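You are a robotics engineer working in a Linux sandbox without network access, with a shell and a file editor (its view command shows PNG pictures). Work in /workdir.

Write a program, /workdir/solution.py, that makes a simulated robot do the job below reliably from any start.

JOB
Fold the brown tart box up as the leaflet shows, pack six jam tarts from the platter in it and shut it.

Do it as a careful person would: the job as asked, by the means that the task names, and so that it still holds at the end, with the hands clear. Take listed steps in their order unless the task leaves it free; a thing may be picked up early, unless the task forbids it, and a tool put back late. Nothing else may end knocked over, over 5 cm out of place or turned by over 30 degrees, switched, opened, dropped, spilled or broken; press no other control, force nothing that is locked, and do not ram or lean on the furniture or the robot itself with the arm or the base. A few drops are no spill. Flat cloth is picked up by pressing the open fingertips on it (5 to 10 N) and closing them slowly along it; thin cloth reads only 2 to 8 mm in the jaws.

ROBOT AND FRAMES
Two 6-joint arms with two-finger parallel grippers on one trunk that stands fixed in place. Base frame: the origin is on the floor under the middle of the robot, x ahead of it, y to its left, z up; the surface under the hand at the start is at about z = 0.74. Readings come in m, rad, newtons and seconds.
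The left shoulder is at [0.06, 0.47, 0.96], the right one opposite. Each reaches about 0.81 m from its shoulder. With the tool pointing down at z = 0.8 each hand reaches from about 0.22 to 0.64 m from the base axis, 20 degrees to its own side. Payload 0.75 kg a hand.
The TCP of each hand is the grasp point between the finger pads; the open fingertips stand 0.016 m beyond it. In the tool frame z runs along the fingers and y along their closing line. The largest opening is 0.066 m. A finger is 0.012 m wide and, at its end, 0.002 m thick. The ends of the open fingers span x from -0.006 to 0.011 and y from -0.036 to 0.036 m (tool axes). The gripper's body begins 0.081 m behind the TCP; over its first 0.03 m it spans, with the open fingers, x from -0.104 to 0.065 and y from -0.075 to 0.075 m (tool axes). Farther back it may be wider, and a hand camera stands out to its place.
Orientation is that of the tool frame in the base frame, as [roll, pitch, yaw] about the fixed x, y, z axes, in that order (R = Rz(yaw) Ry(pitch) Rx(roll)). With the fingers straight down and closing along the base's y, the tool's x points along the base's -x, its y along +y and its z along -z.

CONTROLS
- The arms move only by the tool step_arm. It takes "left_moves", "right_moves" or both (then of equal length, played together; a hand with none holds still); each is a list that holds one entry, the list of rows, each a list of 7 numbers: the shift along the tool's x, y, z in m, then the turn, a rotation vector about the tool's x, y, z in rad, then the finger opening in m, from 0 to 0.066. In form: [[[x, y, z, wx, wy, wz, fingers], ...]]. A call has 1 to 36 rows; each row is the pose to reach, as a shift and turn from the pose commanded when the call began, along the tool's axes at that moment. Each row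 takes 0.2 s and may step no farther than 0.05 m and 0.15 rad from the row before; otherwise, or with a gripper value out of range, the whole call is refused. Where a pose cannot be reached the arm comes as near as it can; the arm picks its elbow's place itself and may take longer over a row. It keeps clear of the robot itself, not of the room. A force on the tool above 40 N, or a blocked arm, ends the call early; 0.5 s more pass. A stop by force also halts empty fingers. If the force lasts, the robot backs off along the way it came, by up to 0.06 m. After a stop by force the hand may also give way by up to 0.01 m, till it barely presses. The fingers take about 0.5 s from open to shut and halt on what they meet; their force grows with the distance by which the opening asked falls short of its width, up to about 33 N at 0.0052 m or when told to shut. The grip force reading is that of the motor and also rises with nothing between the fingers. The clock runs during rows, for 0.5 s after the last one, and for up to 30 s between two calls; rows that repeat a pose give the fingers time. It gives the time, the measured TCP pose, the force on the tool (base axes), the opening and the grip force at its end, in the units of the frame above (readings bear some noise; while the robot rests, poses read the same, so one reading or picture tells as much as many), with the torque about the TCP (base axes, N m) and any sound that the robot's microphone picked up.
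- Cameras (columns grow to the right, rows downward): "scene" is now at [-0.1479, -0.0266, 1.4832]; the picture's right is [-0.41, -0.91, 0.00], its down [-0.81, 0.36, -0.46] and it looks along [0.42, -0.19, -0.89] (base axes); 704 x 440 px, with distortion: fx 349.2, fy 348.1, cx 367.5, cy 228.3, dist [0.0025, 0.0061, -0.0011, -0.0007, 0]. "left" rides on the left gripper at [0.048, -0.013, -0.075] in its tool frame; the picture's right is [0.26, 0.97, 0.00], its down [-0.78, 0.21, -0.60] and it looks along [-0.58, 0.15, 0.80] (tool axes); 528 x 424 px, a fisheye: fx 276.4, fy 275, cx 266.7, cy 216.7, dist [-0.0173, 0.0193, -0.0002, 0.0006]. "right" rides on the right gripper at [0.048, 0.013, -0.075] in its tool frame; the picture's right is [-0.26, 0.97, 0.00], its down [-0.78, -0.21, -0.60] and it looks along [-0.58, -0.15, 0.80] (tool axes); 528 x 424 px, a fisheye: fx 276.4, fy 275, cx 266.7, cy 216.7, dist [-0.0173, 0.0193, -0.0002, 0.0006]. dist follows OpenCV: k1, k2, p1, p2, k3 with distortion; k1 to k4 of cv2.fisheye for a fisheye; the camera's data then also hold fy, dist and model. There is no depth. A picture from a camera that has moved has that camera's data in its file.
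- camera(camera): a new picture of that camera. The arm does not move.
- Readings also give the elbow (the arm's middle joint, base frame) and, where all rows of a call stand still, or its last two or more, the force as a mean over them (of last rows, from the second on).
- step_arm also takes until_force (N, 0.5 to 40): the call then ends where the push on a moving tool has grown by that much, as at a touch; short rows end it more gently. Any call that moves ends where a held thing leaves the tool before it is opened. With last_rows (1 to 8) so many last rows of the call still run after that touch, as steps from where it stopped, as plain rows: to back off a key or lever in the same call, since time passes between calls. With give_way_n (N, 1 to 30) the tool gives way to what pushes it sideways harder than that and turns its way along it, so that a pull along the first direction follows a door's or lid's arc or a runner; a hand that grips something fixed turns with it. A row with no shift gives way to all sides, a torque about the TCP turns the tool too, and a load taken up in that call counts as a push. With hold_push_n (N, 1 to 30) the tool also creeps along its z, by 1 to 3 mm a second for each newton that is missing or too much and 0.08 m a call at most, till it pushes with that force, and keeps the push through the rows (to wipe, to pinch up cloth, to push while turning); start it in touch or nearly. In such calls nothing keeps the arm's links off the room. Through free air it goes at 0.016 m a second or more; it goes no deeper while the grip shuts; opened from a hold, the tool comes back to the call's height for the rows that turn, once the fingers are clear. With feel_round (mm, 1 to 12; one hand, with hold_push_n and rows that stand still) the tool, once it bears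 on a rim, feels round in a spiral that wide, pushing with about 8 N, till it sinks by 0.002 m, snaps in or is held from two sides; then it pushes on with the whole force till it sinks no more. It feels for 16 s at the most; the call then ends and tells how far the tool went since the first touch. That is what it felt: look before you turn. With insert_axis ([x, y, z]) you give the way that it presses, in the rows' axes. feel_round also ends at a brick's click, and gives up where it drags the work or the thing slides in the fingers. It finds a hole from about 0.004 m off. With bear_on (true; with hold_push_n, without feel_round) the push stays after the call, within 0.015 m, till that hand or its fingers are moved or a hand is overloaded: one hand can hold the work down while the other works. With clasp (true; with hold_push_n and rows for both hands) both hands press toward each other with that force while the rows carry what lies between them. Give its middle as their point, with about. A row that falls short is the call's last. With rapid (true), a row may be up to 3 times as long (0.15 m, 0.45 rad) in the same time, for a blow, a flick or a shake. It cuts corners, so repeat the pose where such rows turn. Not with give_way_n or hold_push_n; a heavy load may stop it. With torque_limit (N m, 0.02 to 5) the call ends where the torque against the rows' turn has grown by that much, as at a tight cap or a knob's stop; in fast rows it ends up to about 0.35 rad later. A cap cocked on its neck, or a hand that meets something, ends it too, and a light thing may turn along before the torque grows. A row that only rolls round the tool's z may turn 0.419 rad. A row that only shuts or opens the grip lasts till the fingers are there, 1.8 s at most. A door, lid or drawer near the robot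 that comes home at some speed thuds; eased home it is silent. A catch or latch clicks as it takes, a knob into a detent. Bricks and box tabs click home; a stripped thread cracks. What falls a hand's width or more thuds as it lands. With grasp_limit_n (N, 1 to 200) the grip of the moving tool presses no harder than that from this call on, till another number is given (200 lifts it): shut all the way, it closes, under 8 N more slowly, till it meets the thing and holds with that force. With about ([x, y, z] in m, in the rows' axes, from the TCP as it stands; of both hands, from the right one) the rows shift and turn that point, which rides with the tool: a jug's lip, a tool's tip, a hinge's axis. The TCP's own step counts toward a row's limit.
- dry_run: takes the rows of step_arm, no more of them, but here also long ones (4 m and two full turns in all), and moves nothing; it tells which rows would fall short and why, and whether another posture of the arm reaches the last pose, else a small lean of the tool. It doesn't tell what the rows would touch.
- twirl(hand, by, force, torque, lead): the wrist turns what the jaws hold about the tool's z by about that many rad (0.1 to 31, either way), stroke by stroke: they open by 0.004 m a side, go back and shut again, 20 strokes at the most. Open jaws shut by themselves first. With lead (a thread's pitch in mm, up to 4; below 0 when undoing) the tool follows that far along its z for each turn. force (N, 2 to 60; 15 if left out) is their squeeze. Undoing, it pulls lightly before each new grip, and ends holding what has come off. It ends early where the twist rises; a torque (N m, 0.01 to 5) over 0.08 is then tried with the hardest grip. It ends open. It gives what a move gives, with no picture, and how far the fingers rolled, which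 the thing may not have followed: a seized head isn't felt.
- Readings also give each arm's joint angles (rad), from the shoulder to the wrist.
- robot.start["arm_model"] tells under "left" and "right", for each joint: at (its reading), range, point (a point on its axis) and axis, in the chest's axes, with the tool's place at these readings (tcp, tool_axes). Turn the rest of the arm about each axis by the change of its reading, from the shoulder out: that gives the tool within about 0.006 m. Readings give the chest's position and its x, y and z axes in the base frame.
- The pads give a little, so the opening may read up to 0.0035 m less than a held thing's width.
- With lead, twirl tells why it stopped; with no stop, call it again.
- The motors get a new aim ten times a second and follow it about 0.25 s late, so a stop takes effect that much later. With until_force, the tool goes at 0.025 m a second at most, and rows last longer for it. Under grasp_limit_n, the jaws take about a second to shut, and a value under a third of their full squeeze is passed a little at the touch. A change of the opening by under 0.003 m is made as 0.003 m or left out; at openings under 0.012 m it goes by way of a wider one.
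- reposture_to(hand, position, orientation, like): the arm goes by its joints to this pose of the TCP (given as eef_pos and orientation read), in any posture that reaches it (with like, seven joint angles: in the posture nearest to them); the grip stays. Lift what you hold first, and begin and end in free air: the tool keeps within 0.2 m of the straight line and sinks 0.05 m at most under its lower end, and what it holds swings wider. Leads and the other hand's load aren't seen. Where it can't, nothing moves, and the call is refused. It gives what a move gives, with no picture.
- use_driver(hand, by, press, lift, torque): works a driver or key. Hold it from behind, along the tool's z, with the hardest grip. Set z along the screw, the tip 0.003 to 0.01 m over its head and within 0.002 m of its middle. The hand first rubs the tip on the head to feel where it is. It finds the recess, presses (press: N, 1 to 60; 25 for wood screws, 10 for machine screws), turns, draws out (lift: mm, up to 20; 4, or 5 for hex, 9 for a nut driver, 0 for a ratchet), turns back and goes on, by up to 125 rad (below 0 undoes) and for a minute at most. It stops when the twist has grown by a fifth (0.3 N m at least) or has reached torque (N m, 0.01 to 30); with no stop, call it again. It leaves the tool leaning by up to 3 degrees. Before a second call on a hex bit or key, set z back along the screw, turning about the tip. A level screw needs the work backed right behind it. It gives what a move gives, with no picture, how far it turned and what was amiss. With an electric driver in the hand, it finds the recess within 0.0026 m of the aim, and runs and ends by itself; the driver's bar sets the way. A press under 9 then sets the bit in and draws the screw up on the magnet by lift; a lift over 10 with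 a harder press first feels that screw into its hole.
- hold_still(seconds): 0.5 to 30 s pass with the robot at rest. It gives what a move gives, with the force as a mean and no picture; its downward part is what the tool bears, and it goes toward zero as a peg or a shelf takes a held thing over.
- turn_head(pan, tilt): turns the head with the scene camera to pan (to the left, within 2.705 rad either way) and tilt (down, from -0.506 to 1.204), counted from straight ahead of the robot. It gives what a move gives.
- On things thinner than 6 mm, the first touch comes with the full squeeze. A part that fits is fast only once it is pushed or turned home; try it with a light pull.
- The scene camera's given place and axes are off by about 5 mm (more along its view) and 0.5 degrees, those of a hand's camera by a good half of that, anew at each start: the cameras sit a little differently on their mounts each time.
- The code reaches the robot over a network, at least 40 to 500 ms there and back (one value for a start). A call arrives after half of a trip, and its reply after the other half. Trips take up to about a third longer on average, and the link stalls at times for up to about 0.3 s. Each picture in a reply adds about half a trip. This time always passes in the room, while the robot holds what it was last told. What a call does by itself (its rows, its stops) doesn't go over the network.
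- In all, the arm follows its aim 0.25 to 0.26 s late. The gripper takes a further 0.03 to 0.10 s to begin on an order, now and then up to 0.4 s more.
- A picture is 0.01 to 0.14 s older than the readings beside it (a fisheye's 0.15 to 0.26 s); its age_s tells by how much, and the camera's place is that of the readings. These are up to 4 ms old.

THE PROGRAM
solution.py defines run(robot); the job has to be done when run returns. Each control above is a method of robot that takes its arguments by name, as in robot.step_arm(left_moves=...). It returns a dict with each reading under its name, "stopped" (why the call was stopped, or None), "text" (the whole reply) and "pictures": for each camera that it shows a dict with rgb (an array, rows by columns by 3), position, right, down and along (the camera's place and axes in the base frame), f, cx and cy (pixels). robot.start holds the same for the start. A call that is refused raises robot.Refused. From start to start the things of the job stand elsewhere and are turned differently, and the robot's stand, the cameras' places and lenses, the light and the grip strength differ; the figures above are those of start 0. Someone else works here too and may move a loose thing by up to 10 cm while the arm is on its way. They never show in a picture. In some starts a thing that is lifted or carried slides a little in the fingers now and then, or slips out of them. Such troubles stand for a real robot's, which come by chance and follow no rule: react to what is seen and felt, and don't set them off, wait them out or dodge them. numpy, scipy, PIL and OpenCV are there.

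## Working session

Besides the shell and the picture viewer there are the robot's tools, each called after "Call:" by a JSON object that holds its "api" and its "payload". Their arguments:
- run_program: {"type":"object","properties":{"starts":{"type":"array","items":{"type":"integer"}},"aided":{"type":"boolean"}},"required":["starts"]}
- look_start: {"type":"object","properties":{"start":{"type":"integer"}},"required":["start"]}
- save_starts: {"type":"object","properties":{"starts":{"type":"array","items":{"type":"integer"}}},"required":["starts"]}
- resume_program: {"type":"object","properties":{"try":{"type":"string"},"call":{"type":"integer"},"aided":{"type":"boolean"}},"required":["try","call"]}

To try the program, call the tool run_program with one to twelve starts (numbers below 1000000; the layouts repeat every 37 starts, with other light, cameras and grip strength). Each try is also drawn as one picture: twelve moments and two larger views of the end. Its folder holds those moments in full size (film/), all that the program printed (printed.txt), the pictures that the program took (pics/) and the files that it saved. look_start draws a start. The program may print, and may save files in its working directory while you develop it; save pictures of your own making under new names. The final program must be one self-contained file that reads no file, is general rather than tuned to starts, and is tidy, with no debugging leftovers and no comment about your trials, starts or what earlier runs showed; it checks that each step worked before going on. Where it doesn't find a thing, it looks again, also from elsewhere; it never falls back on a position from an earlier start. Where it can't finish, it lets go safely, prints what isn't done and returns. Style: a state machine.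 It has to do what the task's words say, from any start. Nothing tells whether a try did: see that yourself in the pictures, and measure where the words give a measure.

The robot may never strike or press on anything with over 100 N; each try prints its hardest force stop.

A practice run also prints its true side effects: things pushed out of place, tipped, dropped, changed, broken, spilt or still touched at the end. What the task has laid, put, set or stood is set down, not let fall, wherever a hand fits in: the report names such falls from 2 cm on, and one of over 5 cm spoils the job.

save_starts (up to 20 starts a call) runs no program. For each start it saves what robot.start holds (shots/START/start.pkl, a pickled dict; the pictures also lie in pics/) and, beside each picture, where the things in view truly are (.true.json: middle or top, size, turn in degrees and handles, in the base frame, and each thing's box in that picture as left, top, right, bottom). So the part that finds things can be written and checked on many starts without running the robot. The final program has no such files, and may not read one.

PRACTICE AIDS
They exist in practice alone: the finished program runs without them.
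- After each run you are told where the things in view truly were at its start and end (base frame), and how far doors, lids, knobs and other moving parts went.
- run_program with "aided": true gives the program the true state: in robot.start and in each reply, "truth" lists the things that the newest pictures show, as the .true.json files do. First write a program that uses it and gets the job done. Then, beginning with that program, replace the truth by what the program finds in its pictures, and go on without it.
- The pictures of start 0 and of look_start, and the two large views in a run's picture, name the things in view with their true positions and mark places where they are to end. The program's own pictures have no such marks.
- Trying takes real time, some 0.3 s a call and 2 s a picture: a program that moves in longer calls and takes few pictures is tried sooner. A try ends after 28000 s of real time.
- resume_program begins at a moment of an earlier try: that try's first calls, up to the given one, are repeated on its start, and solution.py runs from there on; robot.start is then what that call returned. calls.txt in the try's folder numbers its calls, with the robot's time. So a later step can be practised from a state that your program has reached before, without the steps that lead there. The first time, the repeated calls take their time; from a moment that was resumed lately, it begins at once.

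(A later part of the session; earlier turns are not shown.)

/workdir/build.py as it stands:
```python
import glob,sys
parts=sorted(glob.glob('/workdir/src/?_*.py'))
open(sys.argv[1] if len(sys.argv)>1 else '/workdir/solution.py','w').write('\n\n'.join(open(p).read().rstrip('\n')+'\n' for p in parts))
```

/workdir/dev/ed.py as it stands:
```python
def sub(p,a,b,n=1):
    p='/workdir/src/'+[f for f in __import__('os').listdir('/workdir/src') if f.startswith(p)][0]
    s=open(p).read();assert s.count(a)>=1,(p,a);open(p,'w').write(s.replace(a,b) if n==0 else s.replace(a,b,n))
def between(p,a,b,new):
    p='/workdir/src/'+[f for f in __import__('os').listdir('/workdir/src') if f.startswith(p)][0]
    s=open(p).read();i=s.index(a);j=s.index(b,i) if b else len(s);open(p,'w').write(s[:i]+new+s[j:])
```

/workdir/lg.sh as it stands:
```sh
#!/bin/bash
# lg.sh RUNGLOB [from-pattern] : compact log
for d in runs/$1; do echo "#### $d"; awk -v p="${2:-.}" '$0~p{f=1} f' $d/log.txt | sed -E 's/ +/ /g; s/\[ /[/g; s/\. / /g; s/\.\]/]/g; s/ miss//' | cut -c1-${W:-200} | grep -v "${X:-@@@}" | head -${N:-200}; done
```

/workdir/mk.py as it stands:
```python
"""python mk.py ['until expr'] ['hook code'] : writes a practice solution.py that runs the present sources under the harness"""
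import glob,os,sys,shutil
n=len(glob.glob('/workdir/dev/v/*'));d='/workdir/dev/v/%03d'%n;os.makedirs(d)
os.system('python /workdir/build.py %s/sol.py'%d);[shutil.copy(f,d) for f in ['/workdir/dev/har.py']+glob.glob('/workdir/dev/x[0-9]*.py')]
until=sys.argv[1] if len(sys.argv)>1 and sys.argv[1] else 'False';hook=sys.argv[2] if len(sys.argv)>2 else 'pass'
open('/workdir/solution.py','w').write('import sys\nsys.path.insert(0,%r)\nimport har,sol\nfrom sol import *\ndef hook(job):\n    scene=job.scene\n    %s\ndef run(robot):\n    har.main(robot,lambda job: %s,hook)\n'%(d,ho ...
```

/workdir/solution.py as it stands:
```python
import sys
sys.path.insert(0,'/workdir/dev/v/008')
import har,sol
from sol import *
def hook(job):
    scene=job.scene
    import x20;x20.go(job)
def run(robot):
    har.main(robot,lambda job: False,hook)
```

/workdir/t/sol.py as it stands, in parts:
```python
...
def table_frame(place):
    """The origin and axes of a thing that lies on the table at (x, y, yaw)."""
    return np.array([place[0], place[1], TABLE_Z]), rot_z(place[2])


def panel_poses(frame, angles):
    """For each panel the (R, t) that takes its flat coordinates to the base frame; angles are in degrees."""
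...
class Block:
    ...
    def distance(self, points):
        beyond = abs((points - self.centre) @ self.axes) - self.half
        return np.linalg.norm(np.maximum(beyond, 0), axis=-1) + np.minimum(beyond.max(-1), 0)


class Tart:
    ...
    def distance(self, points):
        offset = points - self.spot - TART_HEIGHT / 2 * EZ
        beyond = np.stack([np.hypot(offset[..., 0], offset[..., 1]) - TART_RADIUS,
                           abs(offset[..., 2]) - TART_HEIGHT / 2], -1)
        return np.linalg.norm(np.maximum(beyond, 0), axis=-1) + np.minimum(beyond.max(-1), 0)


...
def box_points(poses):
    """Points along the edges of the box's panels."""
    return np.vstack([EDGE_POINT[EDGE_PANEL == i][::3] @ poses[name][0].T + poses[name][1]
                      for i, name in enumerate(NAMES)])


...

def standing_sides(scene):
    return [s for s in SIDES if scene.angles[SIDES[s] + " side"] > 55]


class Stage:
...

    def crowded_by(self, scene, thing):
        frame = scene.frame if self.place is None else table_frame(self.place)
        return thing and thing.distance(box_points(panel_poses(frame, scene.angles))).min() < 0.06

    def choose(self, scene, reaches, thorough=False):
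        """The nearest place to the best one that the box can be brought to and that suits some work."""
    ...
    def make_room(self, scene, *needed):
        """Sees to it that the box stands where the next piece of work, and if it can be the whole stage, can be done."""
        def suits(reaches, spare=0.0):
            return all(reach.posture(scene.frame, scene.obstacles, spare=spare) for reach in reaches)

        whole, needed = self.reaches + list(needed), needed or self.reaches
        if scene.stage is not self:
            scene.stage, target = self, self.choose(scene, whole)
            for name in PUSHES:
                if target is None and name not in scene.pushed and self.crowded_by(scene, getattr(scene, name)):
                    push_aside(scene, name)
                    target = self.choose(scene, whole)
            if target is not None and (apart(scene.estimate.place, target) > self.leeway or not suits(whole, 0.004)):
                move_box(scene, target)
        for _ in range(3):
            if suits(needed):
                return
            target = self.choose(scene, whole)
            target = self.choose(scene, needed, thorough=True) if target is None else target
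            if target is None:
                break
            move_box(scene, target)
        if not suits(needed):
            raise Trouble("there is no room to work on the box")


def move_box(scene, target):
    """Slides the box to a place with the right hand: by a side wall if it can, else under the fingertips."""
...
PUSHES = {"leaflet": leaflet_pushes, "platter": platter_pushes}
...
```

```bash
cd /workdir/dev; python - <<'E'
from ed import *
sub('j','''        for _ in range(3):
            if suits(needed):
                return
            target = self.choose(scene, whole)
            target = self.choose(scene, needed, thorough=True) if target is None else target
            if target is None:
                break
            move_box(scene, target)
''','''        for attempt in range(3):
            if suits(needed) and (attempt or min(gap_to(thing, scene.frame, scene.angles) for thing in scene.things) > 0.009):
                return
            target = self.choose(scene, whole)
            target = self.choose(scene, needed, thorough=True) if target is None else target
            if target is None:
                break
            move_box(scene, target)
''')
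sub('j','''    def crowded_by(self, scene, thing):
        frame = scene.frame if self.place is None else table_frame(self.place)
        return thing and thing.distance(box_points(panel_poses(frame, scene.angles))).min() < 0.06

''','')
sub('j','''            for name in PUSHES:
                if target is None and name not in scene.pushed and self.crowded_by(scene, getattr(scene, name)):
''','''            best = scene.frame if self.place is None else table_frame(self.place)
            for name in PUSHES:
                if target is None and name not in scene.pushed and gap_to(getattr(scene, name), best, scene.angles) < 0.06:
''')
sub('j','''def standing_sides(scene):''','''def gap_to(thing, frame, angles):
    return thing.distance(box_points(panel_poses(frame, angles))).min() if thing else np.inf


def standing_sides(scene):''')
E
cd ..; python mk.py "(job.runs[job.state]>13 and job.state is not place_tart) or har.SPY.clock>2100 or (har.FRONTS and job.state is learn_left_arm)" "import os
har.FRONTS=int(os.getcwd().split('_start')[-1]) in (19,34)
if har.FRONTS: sol.CORNERS=((-1,1),(1,1))"
```

```text
/workdir/dev/v/009
```

Call:
{"api": "run_program", "payload": {"starts": [0,33,19,34], "aided": true}}

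```text
start 0: the program ran to its end; ended at 1357 s after 731 calls; force stops 0; side effects: none; picture: runs/145_start0/film.png
truly, at the start (base frame, m): brown tart box middle [0.305, -0.299, 0.741], turned -180.0 degrees; jam tart middle [0.485, 0.164, 0.761], turned 160.0 degrees; brown tart box inside top [0.305, -0.3, 0.743], turned -180.0 degrees; jam tart middle [0.409, 0.113, 0.761], turned 147.0 degrees; jam tart middle [0.386, -0.01, 0.761], turned -154.0 degrees; jam tart middle [0.53, 0.094, 0.761], turned 172.0 degrees; jam tart middle [0.339, 0.063, 0.761], turned 170.0 degrees; jam tart middle [0.463, 0.044, 0.761], turned 130.0 degrees; platter middle [0.436, 0.078, 0.745], turned 125.0 degrees; brown tart box inner wall middle [0.303, -0.126, 0.741], turned to 0.0 degrees (shut 90.0, open 0.0); brown tart box wall top middle [0.303, -0.15, 0.741], turned to 0.0 degrees (shut 90.0, open 0.0); brown tart box front wall middle [0.304, -0.175, 0.741], turned to -0.0 degrees (shut 90.0, open 0.0); brown tart box right front ear middle [0.186, -0.174, 0.741], turned to 0.0 degrees (shut 90.0, open 0.0); brown tart box left front ear middle [0.422, -0.172, 0.741], turned to 0.0 degrees (shut 90.0, open 0.0); brown tart box right side middle [0.186, -0.3, 0.741], turned to 0.0 degrees (shut 90.0, open 0.0); brown tart box left side middle [0.423, -0.298, 0.741], turned to 0.0 degrees (shut 90.0, open 0.0)
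truly, at the end (base frame, m): brown tart box middle [0.402, -0.154, 0.741], turned 173.0 degrees; brown tart box inside top [0.402, -0.155, 0.743], turned 173.0 degrees; brown tart box back wall middle [0.39, -0.256, 0.763], turned to 87.2 degrees (shut 90.0, open 0.0); leaflet middle [0.65, -0.381, 0.873], turned -90.0 degrees; brown tart box lid middle [0.401, -0.161, 0.781], turned to 94.7 degrees (shut 90.0, open 0.0); brown tart box right lid wing middle [0.31, -0.147, 0.764], turned to 90.0 degrees (shut 90.0, open 0.0); brown tart box right side middle [0.306, -0.142, 0.763], turned to 89.4 degrees (shut 90.0, open 0.0)
truly, parts that move: brown tart box inner wall turns from 90 (shut) to 0 (open) degrees: 0 at the start, 0 to 138.7 on the way, 102.3 at the end; brown tart box wall top turns from 90 (shut) to 0 (open) degrees: 0 at the start, 0 to 80.7 on the way, 76.7 at the end; brown tart box front wall turns from 90 (shut) to 0 (open) degrees: -0 at the start, -0 to 90.8 on the way, 89.5 at the end; brown tart box right front ear turns from 90 (shut) to 0 (open) degrees: 0 at the start, -0.7 to 90 on the way, 89.5 at the end; brown tart box left front ear turns from 90 (shut) to 0 (open) degrees: 0 at the start, -0.1 to 90 on the way, 89.5 at the end; brown tart box right side turns from 90 (shut) to 0 (open) degrees: 0 at the start, 0 to 134.9 on the way, 89.4 at the end; brown tart box left side turns from 90 (shut) to 0 (open) degrees: 0 at the start, 0 to 134.9 on the way, 89.5 at the end; brown tart box back wall turns from 90 (shut) to 0 (open) degrees: -0 at the start, -0.7 to 90.6 on the way, 87.2 at the end
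Trying again, as the left hand can't reach its work.

start 33: the program ran to its end; ended at 1664 s after 666 calls; force stops 0; side effects: none; picture: runs/145_start33/film.png
truly, at the start (base frame, m): brown tart box middle [0.311, -0.258, 0.741], turned 159.0 degrees; jam tart middle [0.477, 0.076, 0.761], turned 75.0 degrees; brown tart box inside top [0.31, -0.26, 0.743], turned 159.0 degrees; jam tart middle [0.356, 0.089, 0.761], turned 45.0 degrees; jam tart middle [0.42, 0.148, 0.761], turned 61.0 degrees; jam tart middle [0.295, 0.16, 0.761], turned 121.0 degrees; jam tart middle [0.411, 0.026, 0.761], turned 87.0 degrees; jam tart middle [0.364, 0.214, 0.761], turned 85.0 degrees; platter middle [0.387, 0.119, 0.745], turned 40.0 degrees; brown tart box front wall middle [0.354, -0.142, 0.741], turned to -0.0 degrees (shut 90.0, open 0.0); brown tart box wall top middle [0.363, -0.119, 0.741], turned to 0.0 degrees (shut 90.0, open 0.0); brown tart box inner wall middle [0.371, -0.096, 0.741], turned to 0.0 degrees (shut 90.0, open 0.0); brown tart box right front ear middle [0.244, -0.099, 0.741], turned to 0.0 degrees (shut 90.0, open 0.0); brown tart box right side middle [0.2, -0.217, 0.741], turned to 0.0 degrees (shut 90.0, open 0.0); brown tart box left front ear middle [0.465, -0.182, 0.741], turned to 0.0 degrees (shut 90.0, open 0.0); brown tart box left side middle [0.421, -0.299, 0.741], turned to 0.0 degrees (shut 90.0, open 0.0)
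truly, at the end (base frame, m): brown tart box middle [0.384, -0.139, 0.741], turned 170.0 degrees; jam tart middle [0.484, 0.113, 0.761], turned 79.0 degrees; brown tart box inside top [0.383, -0.141, 0.743], turned 170.0 degrees; jam tart middle [0.362, 0.117, 0.761], turned 49.0 degrees; jam tart middle [0.422, 0.18, 0.761], turned 65.0 degrees; jam tart middle [0.297, 0.184, 0.761], turned 125.0 degrees; jam tart middle [0.421, 0.058, 0.761], turned 91.0 degrees; jam tart middle [0.361, 0.242, 0.761], turned 89.0 degrees; brown tart box wall top middle [0.401, -0.043, 0.785], turned to 80.4 degrees (shut 90.0, open 0.0); brown tart box front wall middle [0.402, -0.039, 0.763], turned to 89.4 degrees (shut 90.0, open 0.0); brown tart box inner wall middle [0.401, -0.046, 0.765], turned to 98.5 degrees (shut 90.0, open 0.0); brown tart box right side middle [0.288, -0.122, 0.763], turned to 88.6 degrees (shut 90.0, open 0.0); platter middle [0.391, 0.149, 0.745], turned 44.0 degrees; brown tart box left side middle [0.479, -0.157, 0.763], turned to 88.8 degrees (shut 90.0, open 0.0); brown tart box right back ear middle [0.294, -0.222, 0.763], turned to 92.7 degrees (shut 90.0, open 0.0); brown tart box lid flap middle [0.319, -0.488, 0.753], turned to 0.0 degrees (shut 90.0, open 0.0)
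truly, parts that move: brown tart box front wall turns from 90 (shut) to 0 (open) degrees: -0 at the start, -0 to 90.8 on the way, 89.4 at the end; brown tart box wall top turns from 90 (shut) to 0 (open) degrees: 0 at the start, 0 to 80.4 on the way, 80.4 at the end; brown tart box inner wall turns from 90 (shut) to 0 (open) degrees: 0 at the start, 0 to 124.8 on the way, 98.5 at the end; brown tart box right front ear turns from 90 (shut) to 0 (open) degrees: 0 at the start, 0 to 91.4 on the way, 89.5 at the end; brown tart box right side turns from 90 (shut) to 0 (open) degrees: 0 at the start, 0 to 129.7 on the way, 88.6 at the end; brown tart box left front ear turns from 90 (shut) to 0 (open) degrees: 0 at the start, -1.8 to 90.2 on the way, 89.6 at the end; brown tart box left side turns from 90 (shut) to 0 (open) degrees: 0 at the start, -0.1 to 136.4 on the way, 88.8 at the end; brown tart box back wall turns from 90 (shut) to 0 (open) degrees: -0 at the start, -0.1 to 25.3 on the way, 4.8 at the end
Trying again, as the inner wall didn't fold down against the front wall.
Trying again, as the box was out of sight.
Trying again, as the right hand missed the card.
Trying again, as the right hand missed the card.
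Trying again, as there is no room to work on the box.
Trying again, as there is no room to work on the box.
Trying again, as there is no room to work on the box.
Trying again, as there is no room to work on the box.
Trying again, as there is no room to work on the box.
Trying again, as there is no room to work on the box.
Trying again, as there is no room to work on the box.
Trying again, as there is no room to work on the box.
Trying again, as there is no room to work on the box.
Trying again, as there is no room to work on the box.
Trying again, as there is no room to work on the box.
Trying again, as there is no room to work on the box.

start 19: the program ran to its end; ended at 372 s after 238 calls; force stops 0; side effects: none; picture: runs/145_start19/film.png
truly, at the start (base frame, m): brown tart box middle [0.352, -0.292, 0.741], turned 176.0 degrees; jam tart middle [0.385, 0.033, 0.761], turned -61.0 degrees; brown tart box inside top [0.352, -0.293, 0.743], turned 176.0 degrees; jam tart middle [0.47, 0.046, 0.761], turned -37.0 degrees; jam tart middle [0.368, 0.119, 0.761], turned -77.0 degrees; jam tart middle [0.286, 0.105, 0.761], turned -35.0 degrees; jam tart middle [0.294, 0.023, 0.761], turned -47.0 degrees; jam tart middle [0.461, 0.133, 0.761], turned -1.0 degrees; brown tart box front wall middle [0.36, -0.169, 0.741], turned to -0.0 degrees (shut 90.0, open 0.0); brown tart box wall top middle [0.362, -0.144, 0.741], turned to 0.0 degrees (shut 90.0, open 0.0); brown tart box left front ear middle [0.478, -0.174, 0.741], turned to 0.0 degrees (shut 90.0, open 0.0); brown tart box inner wall middle [0.363, -0.119, 0.741], turned to 0.0 degrees (shut 90.0, open 0.0); brown tart box left side middle [0.47, -0.299, 0.741], turned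 to 0.0 degrees (shut 90.0, open 0.0); brown tart box right front ear middle [0.242, -0.159, 0.741], turned to 0.0 degrees (shut 90.0, open 0.0); brown tart box right side middle [0.234, -0.284, 0.741], turned to 0.0 degrees (shut 90.0, open 0.0); platter middle [0.377, 0.077, 0.745], turned -82.0 degrees
truly, at the end (base frame, m): brown tart box middle [0.429, -0.23, 0.742], turned -180.0 degrees; jam tart middle [0.385, 0.033, 0.761], turned -61.0 degrees; brown tart box inside top [0.429, -0.232, 0.743], turned -180.0 degrees; jam tart middle [0.47, 0.046, 0.761], turned -37.0 degrees; jam tart middle [0.368, 0.119, 0.761], turned -77.0 degrees; jam tart middle [0.286, 0.105, 0.761], turned -35.0 degrees; jam tart middle [0.294, 0.023, 0.761], turned -47.0 degrees; jam tart middle [0.461, 0.133, 0.761], turned -1.0 degrees; brown tart box left back ear middle [0.514, -0.338, 0.769], turned to 65.4 degrees (shut 90.0, open 0.0); brown tart box back wall middle [0.43, -0.353, 0.742], turned to 0.0 degrees (shut 90.0, open 0.0); brown tart box left side middle [0.534, -0.229, 0.762], turned to 69.3 degrees (shut 90.0, open 0.0); brown tart box right back ear middle [0.346, -0.341, 0.769], turned to 61.2 degrees (shut 90.0, open 0.0); brown tart box left lid wing middle [0.54, -0.474, 0.742], turned to 0.1 degrees (shut 90.0, open 0.0); brown tart box lid middle [0.431, -0.471, 0.742], turned to -0.0 degrees (shut 90.0, open 0.0); brown tart box right side middle [0.325, -0.231, 0.762], turned to 68.8 degrees (shut 90.0, open 0.0); brown tart box left front ear middle [0.51, -0.119, 0.77], turned to 62.4 degrees (shut 90.0, open 0.0)
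truly, parts that move: brown tart box front wall turns from 90 (shut) to 0 (open) degrees: -0 at the start, -0 to 0.8 on the way, 0.4 at the end; brown tart box wall top turns from 90 (shut) to 0 (open) degrees: 0 at the start, 0 to 0 on the way, -0 at the end; brown tart box left front ear turns from 90 (shut) to 0 (open) degrees: 0 at the start, -0.3 to 62.6 on the way, 62.4 at the end; brown tart box inner wall turns from 90 (shut) to 0 (open) degrees: 0 at the start, 0 to 0.1 on the way, 0.1 at the end; brown tart box left side turns from 90 (shut) to 0 (open) degrees: 0 at the start, -0.1 to 135.1 on the way, 69.3 at the end; brown tart box right front ear turns from 90 (shut) to 0 (open) degrees: 0 at the start, -0.5 to 64 on the way, 63.9 at the end; brown tart box right side turns from 90 (shut) to 0 (open) degrees: 0 at the start, -0.1 to 134.6 on the way, 68.8 at the end; brown tart box back wall turns from 90 (shut) to 0 (open) degrees: -0 at the start, -0.2 to 0.2 on the way, 0 at the end

start 34: the program ran to its end; ended at 382 s after 221 calls; force stops 0; side effects: none; picture: runs/145_start34/film.png
truly, at the start (base frame, m): brown tart box middle [0.297, -0.303, 0.741], turned -174.0 degrees; jam tart middle [0.379, 0.13, 0.761], turned -123.0 degrees; brown tart box inside top [0.298, -0.304, 0.743], turned -174.0 degrees; jam tart middle [0.327, 0.206, 0.761], turned -110.0 degrees; jam tart middle [0.447, 0.184, 0.761], turned -140.0 degrees; jam tart middle [0.43, 0.061, 0.761], turned -100.0 degrees; jam tart middle [0.502, 0.109, 0.761], turned -63.0 degrees; jam tart middle [0.397, 0.251, 0.761], turned -98.0 degrees; platter middle [0.414, 0.157, 0.745], turned -144.0 degrees; brown tart box inner wall middle [0.278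, -0.131, 0.741], turned to 0.0 degrees (shut 90.0, open 0.0); brown tart box wall top middle [0.281, -0.155, 0.741], turned to 0.0 degrees (shut 90.0, open 0.0); brown tart box left front ear middle [0.401, -0.165, 0.741], turned to 0.0 degrees (shut 90.0, open 0.0); brown tart box front wall middle [0.284, -0.18, 0.741], turned to -0.0 degrees (shut 90.0, open 0.0); brown tart box right front ear middle [0.166, -0.191, 0.741], turned to 0.0 degrees (shut 90.0, open 0.0); brown tart box left side middle [0.415, -0.29, 0.741], turned to 0.0 degrees (shut 90.0, open 0.0); brown tart box right side middle [0.18, -0.316, 0.741], turned to 0.0 degrees (shut 90.0, open 0.0)
truly, at the end (base frame, m): brown tart box middle [0.428, -0.22, 0.742], turned -179.0 degrees; jam tart middle [0.379, 0.13, 0.761], turned -123.0 degrees; brown tart box inside top [0.428, -0.222, 0.743], turned -179.0 degrees; jam tart middle [0.327, 0.206, 0.761], turned -110.0 degrees; jam tart middle [0.447, 0.184, 0.761], turned -140.0 degrees; jam tart middle [0.43, 0.061, 0.761], turned -100.0 degrees; jam tart middle [0.502, 0.109, 0.761], turned -63.0 degrees; jam tart middle [0.397, 0.251, 0.761], turned -98.0 degrees; brown tart box left back ear middle [0.513, -0.328, 0.769], turned to 64.0 degrees (shut 90.0, open 0.0); brown tart box back wall middle [0.43, -0.343, 0.742], turned to 0.0 degrees (shut 90.0, open 0.0); brown tart box left side middle [0.532, -0.218, 0.762], turned to 69.8 degrees (shut 90.0, open 0.0); brown tart box right back ear middle [0.344, -0.331, 0.77], turned to 61.4 degrees (shut 90.0, open 0.0); brown tart box left lid wing middle [0.54, -0.462, 0.742], turned to 0.2 degrees (shut 90.0, open 0.0); brown tart box lid middle [0.431, -0.461, 0.741], turned to -0.0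 degrees (shut 90.0, open 0.0); brown tart box right side middle [0.322, -0.221, 0.761], turned to 65.8 degrees (shut 90.0, open 0.0); brown tart box left front ear middle [0.507, -0.108, 0.77], turned to 63.7 degrees (shut 90.0, open 0.0)
truly, parts that move: brown tart box inner wall turns from 90 (shut) to 0 (open) degrees: 0 at the start, 0 to 0.1 on the way, 0.1 at the end; brown tart box wall top turns from 90 (shut) to 0 (open) degrees: 0 at the start, 0 to 0.1 on the way, -0 at the end; brown tart box left front ear turns from 90 (shut) to 0 (open) degrees: 0 at the start, -0.4 to 63.9 on the way, 63.7 at the end; brown tart box front wall turns from 90 (shut) to 0 (open) degrees: -0 at the start, -0 to 0.8 on the way, 0.1 at the end; brown tart box right front ear turns from 90 (shut) to 0 (open) degrees: 0 at the start, 0 to 64.9 on the way, 64.7 at the end; brown tart box left side turns from 90 (shut) to 0 (open) degrees: 0 at the start, -0.1 to 135.7 on the way, 69.8 at the end; brown tart box right side turns from 90 (shut) to 0 (open) degrees: 0 at the start, -0.1 to 129.6 on the way, 65.8 at the end; brown tart box back wall turns from 90 (shut) to 0 (open) degrees: -0 at the start, -0.1 to 0.1 on the way, 0 at the end
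```

```bash
cd /workdir; N=105 W=170 ./lg.sh "145_start0" "== close_front" | awk '/fold_lid/{exit} {print}'; grep -B12 -A30 "PRINT" runs/145_start0/log.txt | sed -E 's/ +/ /g; s/\[ /[/g; s/\. / /g; s/\.\]/]/g; s/ miss//' | cut -c1-170 | head -90
```

```text
#### runs/145_start0
 426 737.1 == close_front
 426 737.1 > roll_front_wall
 429 744.0 fit sr [98 80] at [387.9 -216 -16.6] err [-7.1 -4 -0.6] fro16 inn57 bac23/24 fs70/64* ffe60/59 fbe90/89 ns70 nfe65 nbe85/86
 430 746.7 do r roll_front_wall 2092 [-1.7 -0.1 0.8] w 26.8/26 sq 0 F [0 1 1]
 434 752.2 do r take_card 1347 [-0.7 0.2 1.1] w 1.8/0 sq 33 F [2 1 -0]
 435 753.7 do r roll_front_wall 2094 [-0.2 -0.1 0.2] w 1.8/0 sq 33 F [-0 -0 18]
 438 759.5 fit sl [99 92] at [387.4 -215.4 -17.1] err [-6.6 -4.4 -1.1] fro16/16 top2/3 inn57/55 bac23/24 fs70/75 ffe60/59 fbe90/89 ns70 nfe64/63 nbe85
 439 762.2 do l roll_front_wall 2099 [-1.8 1.3 -1.4] w 65.6/66 sq 0 F [-2 2 2]
 444 771.2 do l roll_front_wall 2102 [-0.1 1.9 -1.7] w 66.0/66 sq 1 F [-3 7 3]
 445 773.0 do r roll_front_wall 2104 [1.4 0.8 -0 ] w 1.8/0 sq 33 F [0 1 19]
 446 777.5 do l roll_front_wall 2105 [-1.8 -0.4 -0.5] w 42.0/41 sq 1 F [-6 6 6]
 448 787.2 ! step_arm ['stopped in row 3 (left hand): the held thing left the tool; the commanded pose is now the measured one']
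 448 787.2 do l roll_front_wall 2106 [-1.3 -1.9 -0.9] w 34.0/34 sq 1 F [-3 4 6]
 449 792.7 ! step_arm ['stopped in row 22 (left hand): the held thing left the tool; the commanded pose is now the measured one']
 449 792.7 do l roll_front_wall 2107 [-0.5 -5.7 1.7] w 19.2/10 sq 10 F [-0 0 5]
 450 795.6 do l roll_front_wall 2109 [-1.7 -0 -4.4] w 12.0/0 sq 33 F [-2 1 6]
 451 797.6 do l roll_front_wall 2112 [-1.6 0.9 -4.7] w 9.2/0 sq 33 F [-2 1 7]
 452 798.5 do r roll_front_wall 2115 [-0.7 1.9 -0.2] w 1.8/0 sq 33 F [-0 1 18]
 453 801.4 do r let_go 1354 [-0.6 -0.3 -1.9] w 25.8/26 sq 0 F [3 2 -2]
 453 801.4 == latch_front
 453 801.4 > latch_front_wall
 456 803.8 fit sr [97 79] at [388.6 -214.1 -16.4] err [-5.4 -5.1 0.6] TILT 3 fro90/91 top60/58 inn128/121* bac23 fs89/91 ffe90/90 fbe90/89 ns88/91 nfe90/90 nbe85/85
 457 806.6 do r land 2132 [-4.5 -0.4 -1.3] w 12.0/12 sq 0 F [0 1 1]
 462 812.4 do r press 2139 [1.5 1.4 2.2] w 11.6/12 sq 0 F [-1 -1 9]
 463 813.8 do r press 2139 [2.9 2.7 1.8] w 11.6/12 sq 0 F [2 3 14]
 464 815.1 do r press 2139 [4 3.6 1.7] w 12.0/12 sq 1 F [3 4 16]
 465 816.6 do l latch_front_wall 2163 [-1.1 2.3 -5.9] w 14.4/14 sq 2 F [-4 4 0]
 466 818.1 do l latch_front_wall 2164 [-2.1 0.4 -4 ] w 12.2/14 sq 2 F [-5 6 6]
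 467 820.3 do l latch_front_wall 2167 [-1.8 0.4 -4.5] w 8.4/0 sq 33 F [8 -10 -3]
 468 821.8 do r press 2139 [5 2.1 0.8] w 12.0/12 sq 0 F [3 4 19]
 469 823.1 do r press 2139 [5.7 1.3 0.8] w 12.2/12 sq 1 F [3 3 22]
 470 824.9 do l latch_front_wall 2169 [-1.4 0.7 -2.8] w 12.4/12 sq 0 F [-5 6 1]
 471 827.0 do l latch_front_wall 2167 [-1.6 -0.3 -2.8] w 8.4/0 sq 33 F [3 -4 -4]
 472 828.3 do r press 2139 [5.8 -0.5 0.2] w 12.0/12 sq 0 F [0 -1 22]
 473 830.0 do l latch_front_wall 2169 [-1.6 0.1 -3 ] w 12.4/12 sq 0 F [-5 6 1]
 474 832.2 ! step_arm ['heard: click, click']
 474 832.2 do l latch_front_wall 2167 [-1.7 -0.9 -3 ] w 8.4/0 sq 33 F [5 -6 -4]
 475 833.8 do r press 2139 [5.7 -1.8 -0.8] w 11.6/12 sq 0 F [1 0 25]
 476 835.5 do l latch_front_wall 2169 [-1.4 0.6 -2.5] w 12.4/12 sq 0 F [-5 6 1]
 477 837.1 do l latch_front_wall 2171 [-0.2 0.5 -3.3] w 30.4/30 sq 0 F [5 -6 -2]
 478 838.4 do r press 2139 [5.6 -3.4 -0.8] w 11.6/12 sq 0 F [-1 -4 26]
 479 839.7 do r press 2139 [5.6 -4.9 -0.9] w 11.4/12 sq 0 F [-0 -4 28]
 480 841.6 do r lift 2147 [1.1 -0.5 0.9] w 12.0/12 sq 0 F [-0 -0 -2]
 481 843.4 do l latch_front_wall 2174 [-0.1 1 -2.7] w 30.4/30 sq 0 F [4 -5 -2]
 481 843.4 < latch_front_wall True
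 483 843.4 fit sr [99 88] at [386 -215.6 -16.9] err [-7 -4.6 -0.9] fro90/89 top85/80 inn94/99 bac23 fs89/89 ffe90/90 fbe90 ns88/89 nfe90/90 nbe85/85
 666 1226.3 < spot_tart [446.7 -111.6 743 ] [452 -105 754]
 666 1226.3 == place_tart
 666 1226.3 > move_tart
 668 1234.2 > spot_tart left [401.9 145 750 ]
 669 1234.2 < spot_tart [403.2 147.1 750 ] [407 151 761]
 670 1235.9 do l move_tart 2535 [-1.1 2.8 -1.7] w 66.0/66 sq 0 F [0 -1 1]
 671 1237.1 > spot_tart left [403.2 147.1 750 ]
 672 1237.1 < spot_tart [403.1 147.7 750 ] [407 151 761]
 673 1239.0 do l move_tart 2537 [-0.9 1.2 -2.2] w 66.0/66 sq 0 F [-0 -0 1]
 674 1243.1 do l move_tart 2538 [-0 3.1 -2.6] w 39.8/0 sq 2 F [-1 1 3]
 675 1246.5 do l move_tart 2541 [-5.8 5.8 -9.4] w 40.2/0 sq 3 F [-4 6 1]
 675 1246.5 do l move_tart 2543 [-5.8 5.8 -9.4] w 40.2/0 sq 3 F [-4 6 1]
 675 1246.5 PRINT Trying again, as the left hand can't reach its work.
 679 1251.3 fit s [99] at [401.2 -161 -7.8] err [-6.8 -4 -0.8] fro89/89 top83/80 inn95/99 bac18/18 fla48 fs88/89 ffe89 fbe90 fw88 ns88/89 nfe89 nbe85/86 nw90
 679 1251.3 == count_tarts
 681 1256.9 fit s [99] at [401.3 -161.4 -7.8] err [-6.7 -4.4 -0.8] fro89 top84 inn95 bac18/18 fla49/48 fs88 ffe89 fbe90/77* fw88/90 ns88 nfe89 nbe85/86 nw90/91
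 682 1256.9 == shut_lid
 682 1256.9 > hold_box_down
 685 1263.5 fit sl [99 100] at [401.8 -162.4 -7.7] err [-6.2 -5.4 -0.7] fro90/89 top84/80 inn95/99 bac18 fla49/48 fs88/89 ffe89 fbe89 fw88 ns88/89 nfe89 nbe85/86 nw90
 686 1266.1 do l hold_box_down 1850 [-1.5 -1.9 -0.5] w 66.0/64 sq 0 F [-3 3 1]
 688 1269.0 do l hold_box_down 1851 [-1 2.1 -0.1] w 65.8/64 sq 0 F [-5 4 20]
 688 1269.0 > swing_lid_over
 691 1274.8 fit sr [98 28] at [401.8 -162.4 -7.6] err [-6.2 -5.4 -0.6] fro90/90 top84/80 inn95/99 bac17 fla49/48 fs88 ffe89 fbe89 fw87/90 ns88/89 nfe89 nbe85 nw90/91
 691 1274.8 fit s [99] at [401.4 -161.6 -7.8] err [-6.6 -4.6 -0.8] fro90/90 top84/80 inn95/99 bac18 fla49/48 fs88 ffe89 fbe89 fw87/90 ns88/89 nfe89 nbe85 nw90/91
 692 1277.7 do r swing_lid_over 2327 [-0.4 0.7 0.1] w 24.2/24 sq 0 F [-0 -2 1]
 693 1284.0 do r swing_lid_over 2331 [0.1 1.6 -0.4] w 24.0/24 sq 0 F [-4 -3 0]
 694 1286.4 do l lift_off 1358 [0.3 1.8 -0.2] w 66.0/64 sq 0 F [4 -3 -1]
 695 1287.9 do r swing_lid_over 2333 [-1 -0.5 0.5] w 24.0/24 sq 0 F [-3 -3 2]
 699 1297.8 fit sl [98 83] at [401.9 -162.3 -7.9] err [-6.1 -5.3 -0.9] fro90/90 top84/77* inn95/102* bac91/91 lid68/69 fla50/48 fs88/88 ffe89 fbe89 fw87/90 ns88/88 nfe89 
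 700 1300.5 do l swing_lid_over 2338 [-0.9 0.5 1.5] w 40.0/40 sq 0 F [-4 5 0]
 705 1306.6 do l swing_lid_over 2339 [0.8 -0.4 0.7] w 40.0/40 sq 0 F [0 -1 2]
 706 1308.1 do r swing_lid_over 2340 [1.1 -1.2 -0.4] w 24.2/24 sq 0 F [4 4 0]
 708 1311.8 do r swing_lid_over 2344 [-1.1 -0.6 -1.7] w 60.2/60 sq 0 F [-1 -2 2]
 713 1317.4 do r swing_lid_over 2345 [-0.4 -1.5 -1.4] w 60.2/60 sq 0 F [-2 -2 1]
 713 1317.4 > tuck_flap
 714 1319.3 do l tuck_flap 2355 [4.4 5.5 -0.8] w 40.2/40 sq 1 F [-5 7 1]
 715 1320.8 do l tuck_flap 2355 [10.1 9.9 -2.1] w 40.6/40 sq 2 F [-5 10 2]
 716 1322.2 do l tuck_flap 2355 [16 13.4 -1 ] w 40.6/40 sq 2 F [-5 11 1]
 717 1323.5 do l tuck_flap 2355 [20.2 17.4 -3.3] w 40.8/40 sq 3 F [4 2 2]
 718 1325.8 do l tuck_flap 2357 [24 19.8 -1.4] w 40.8/40 sq 3 F [1 6 3]
 718 1325.8 < tuck_flap True
 718 1325.8 > press_lid_home
 719 1328.0 do l press_lid_home 2365 [1.3 0 -0.4] w 40.0/40 sq 0 F [5 -6 -0]
```

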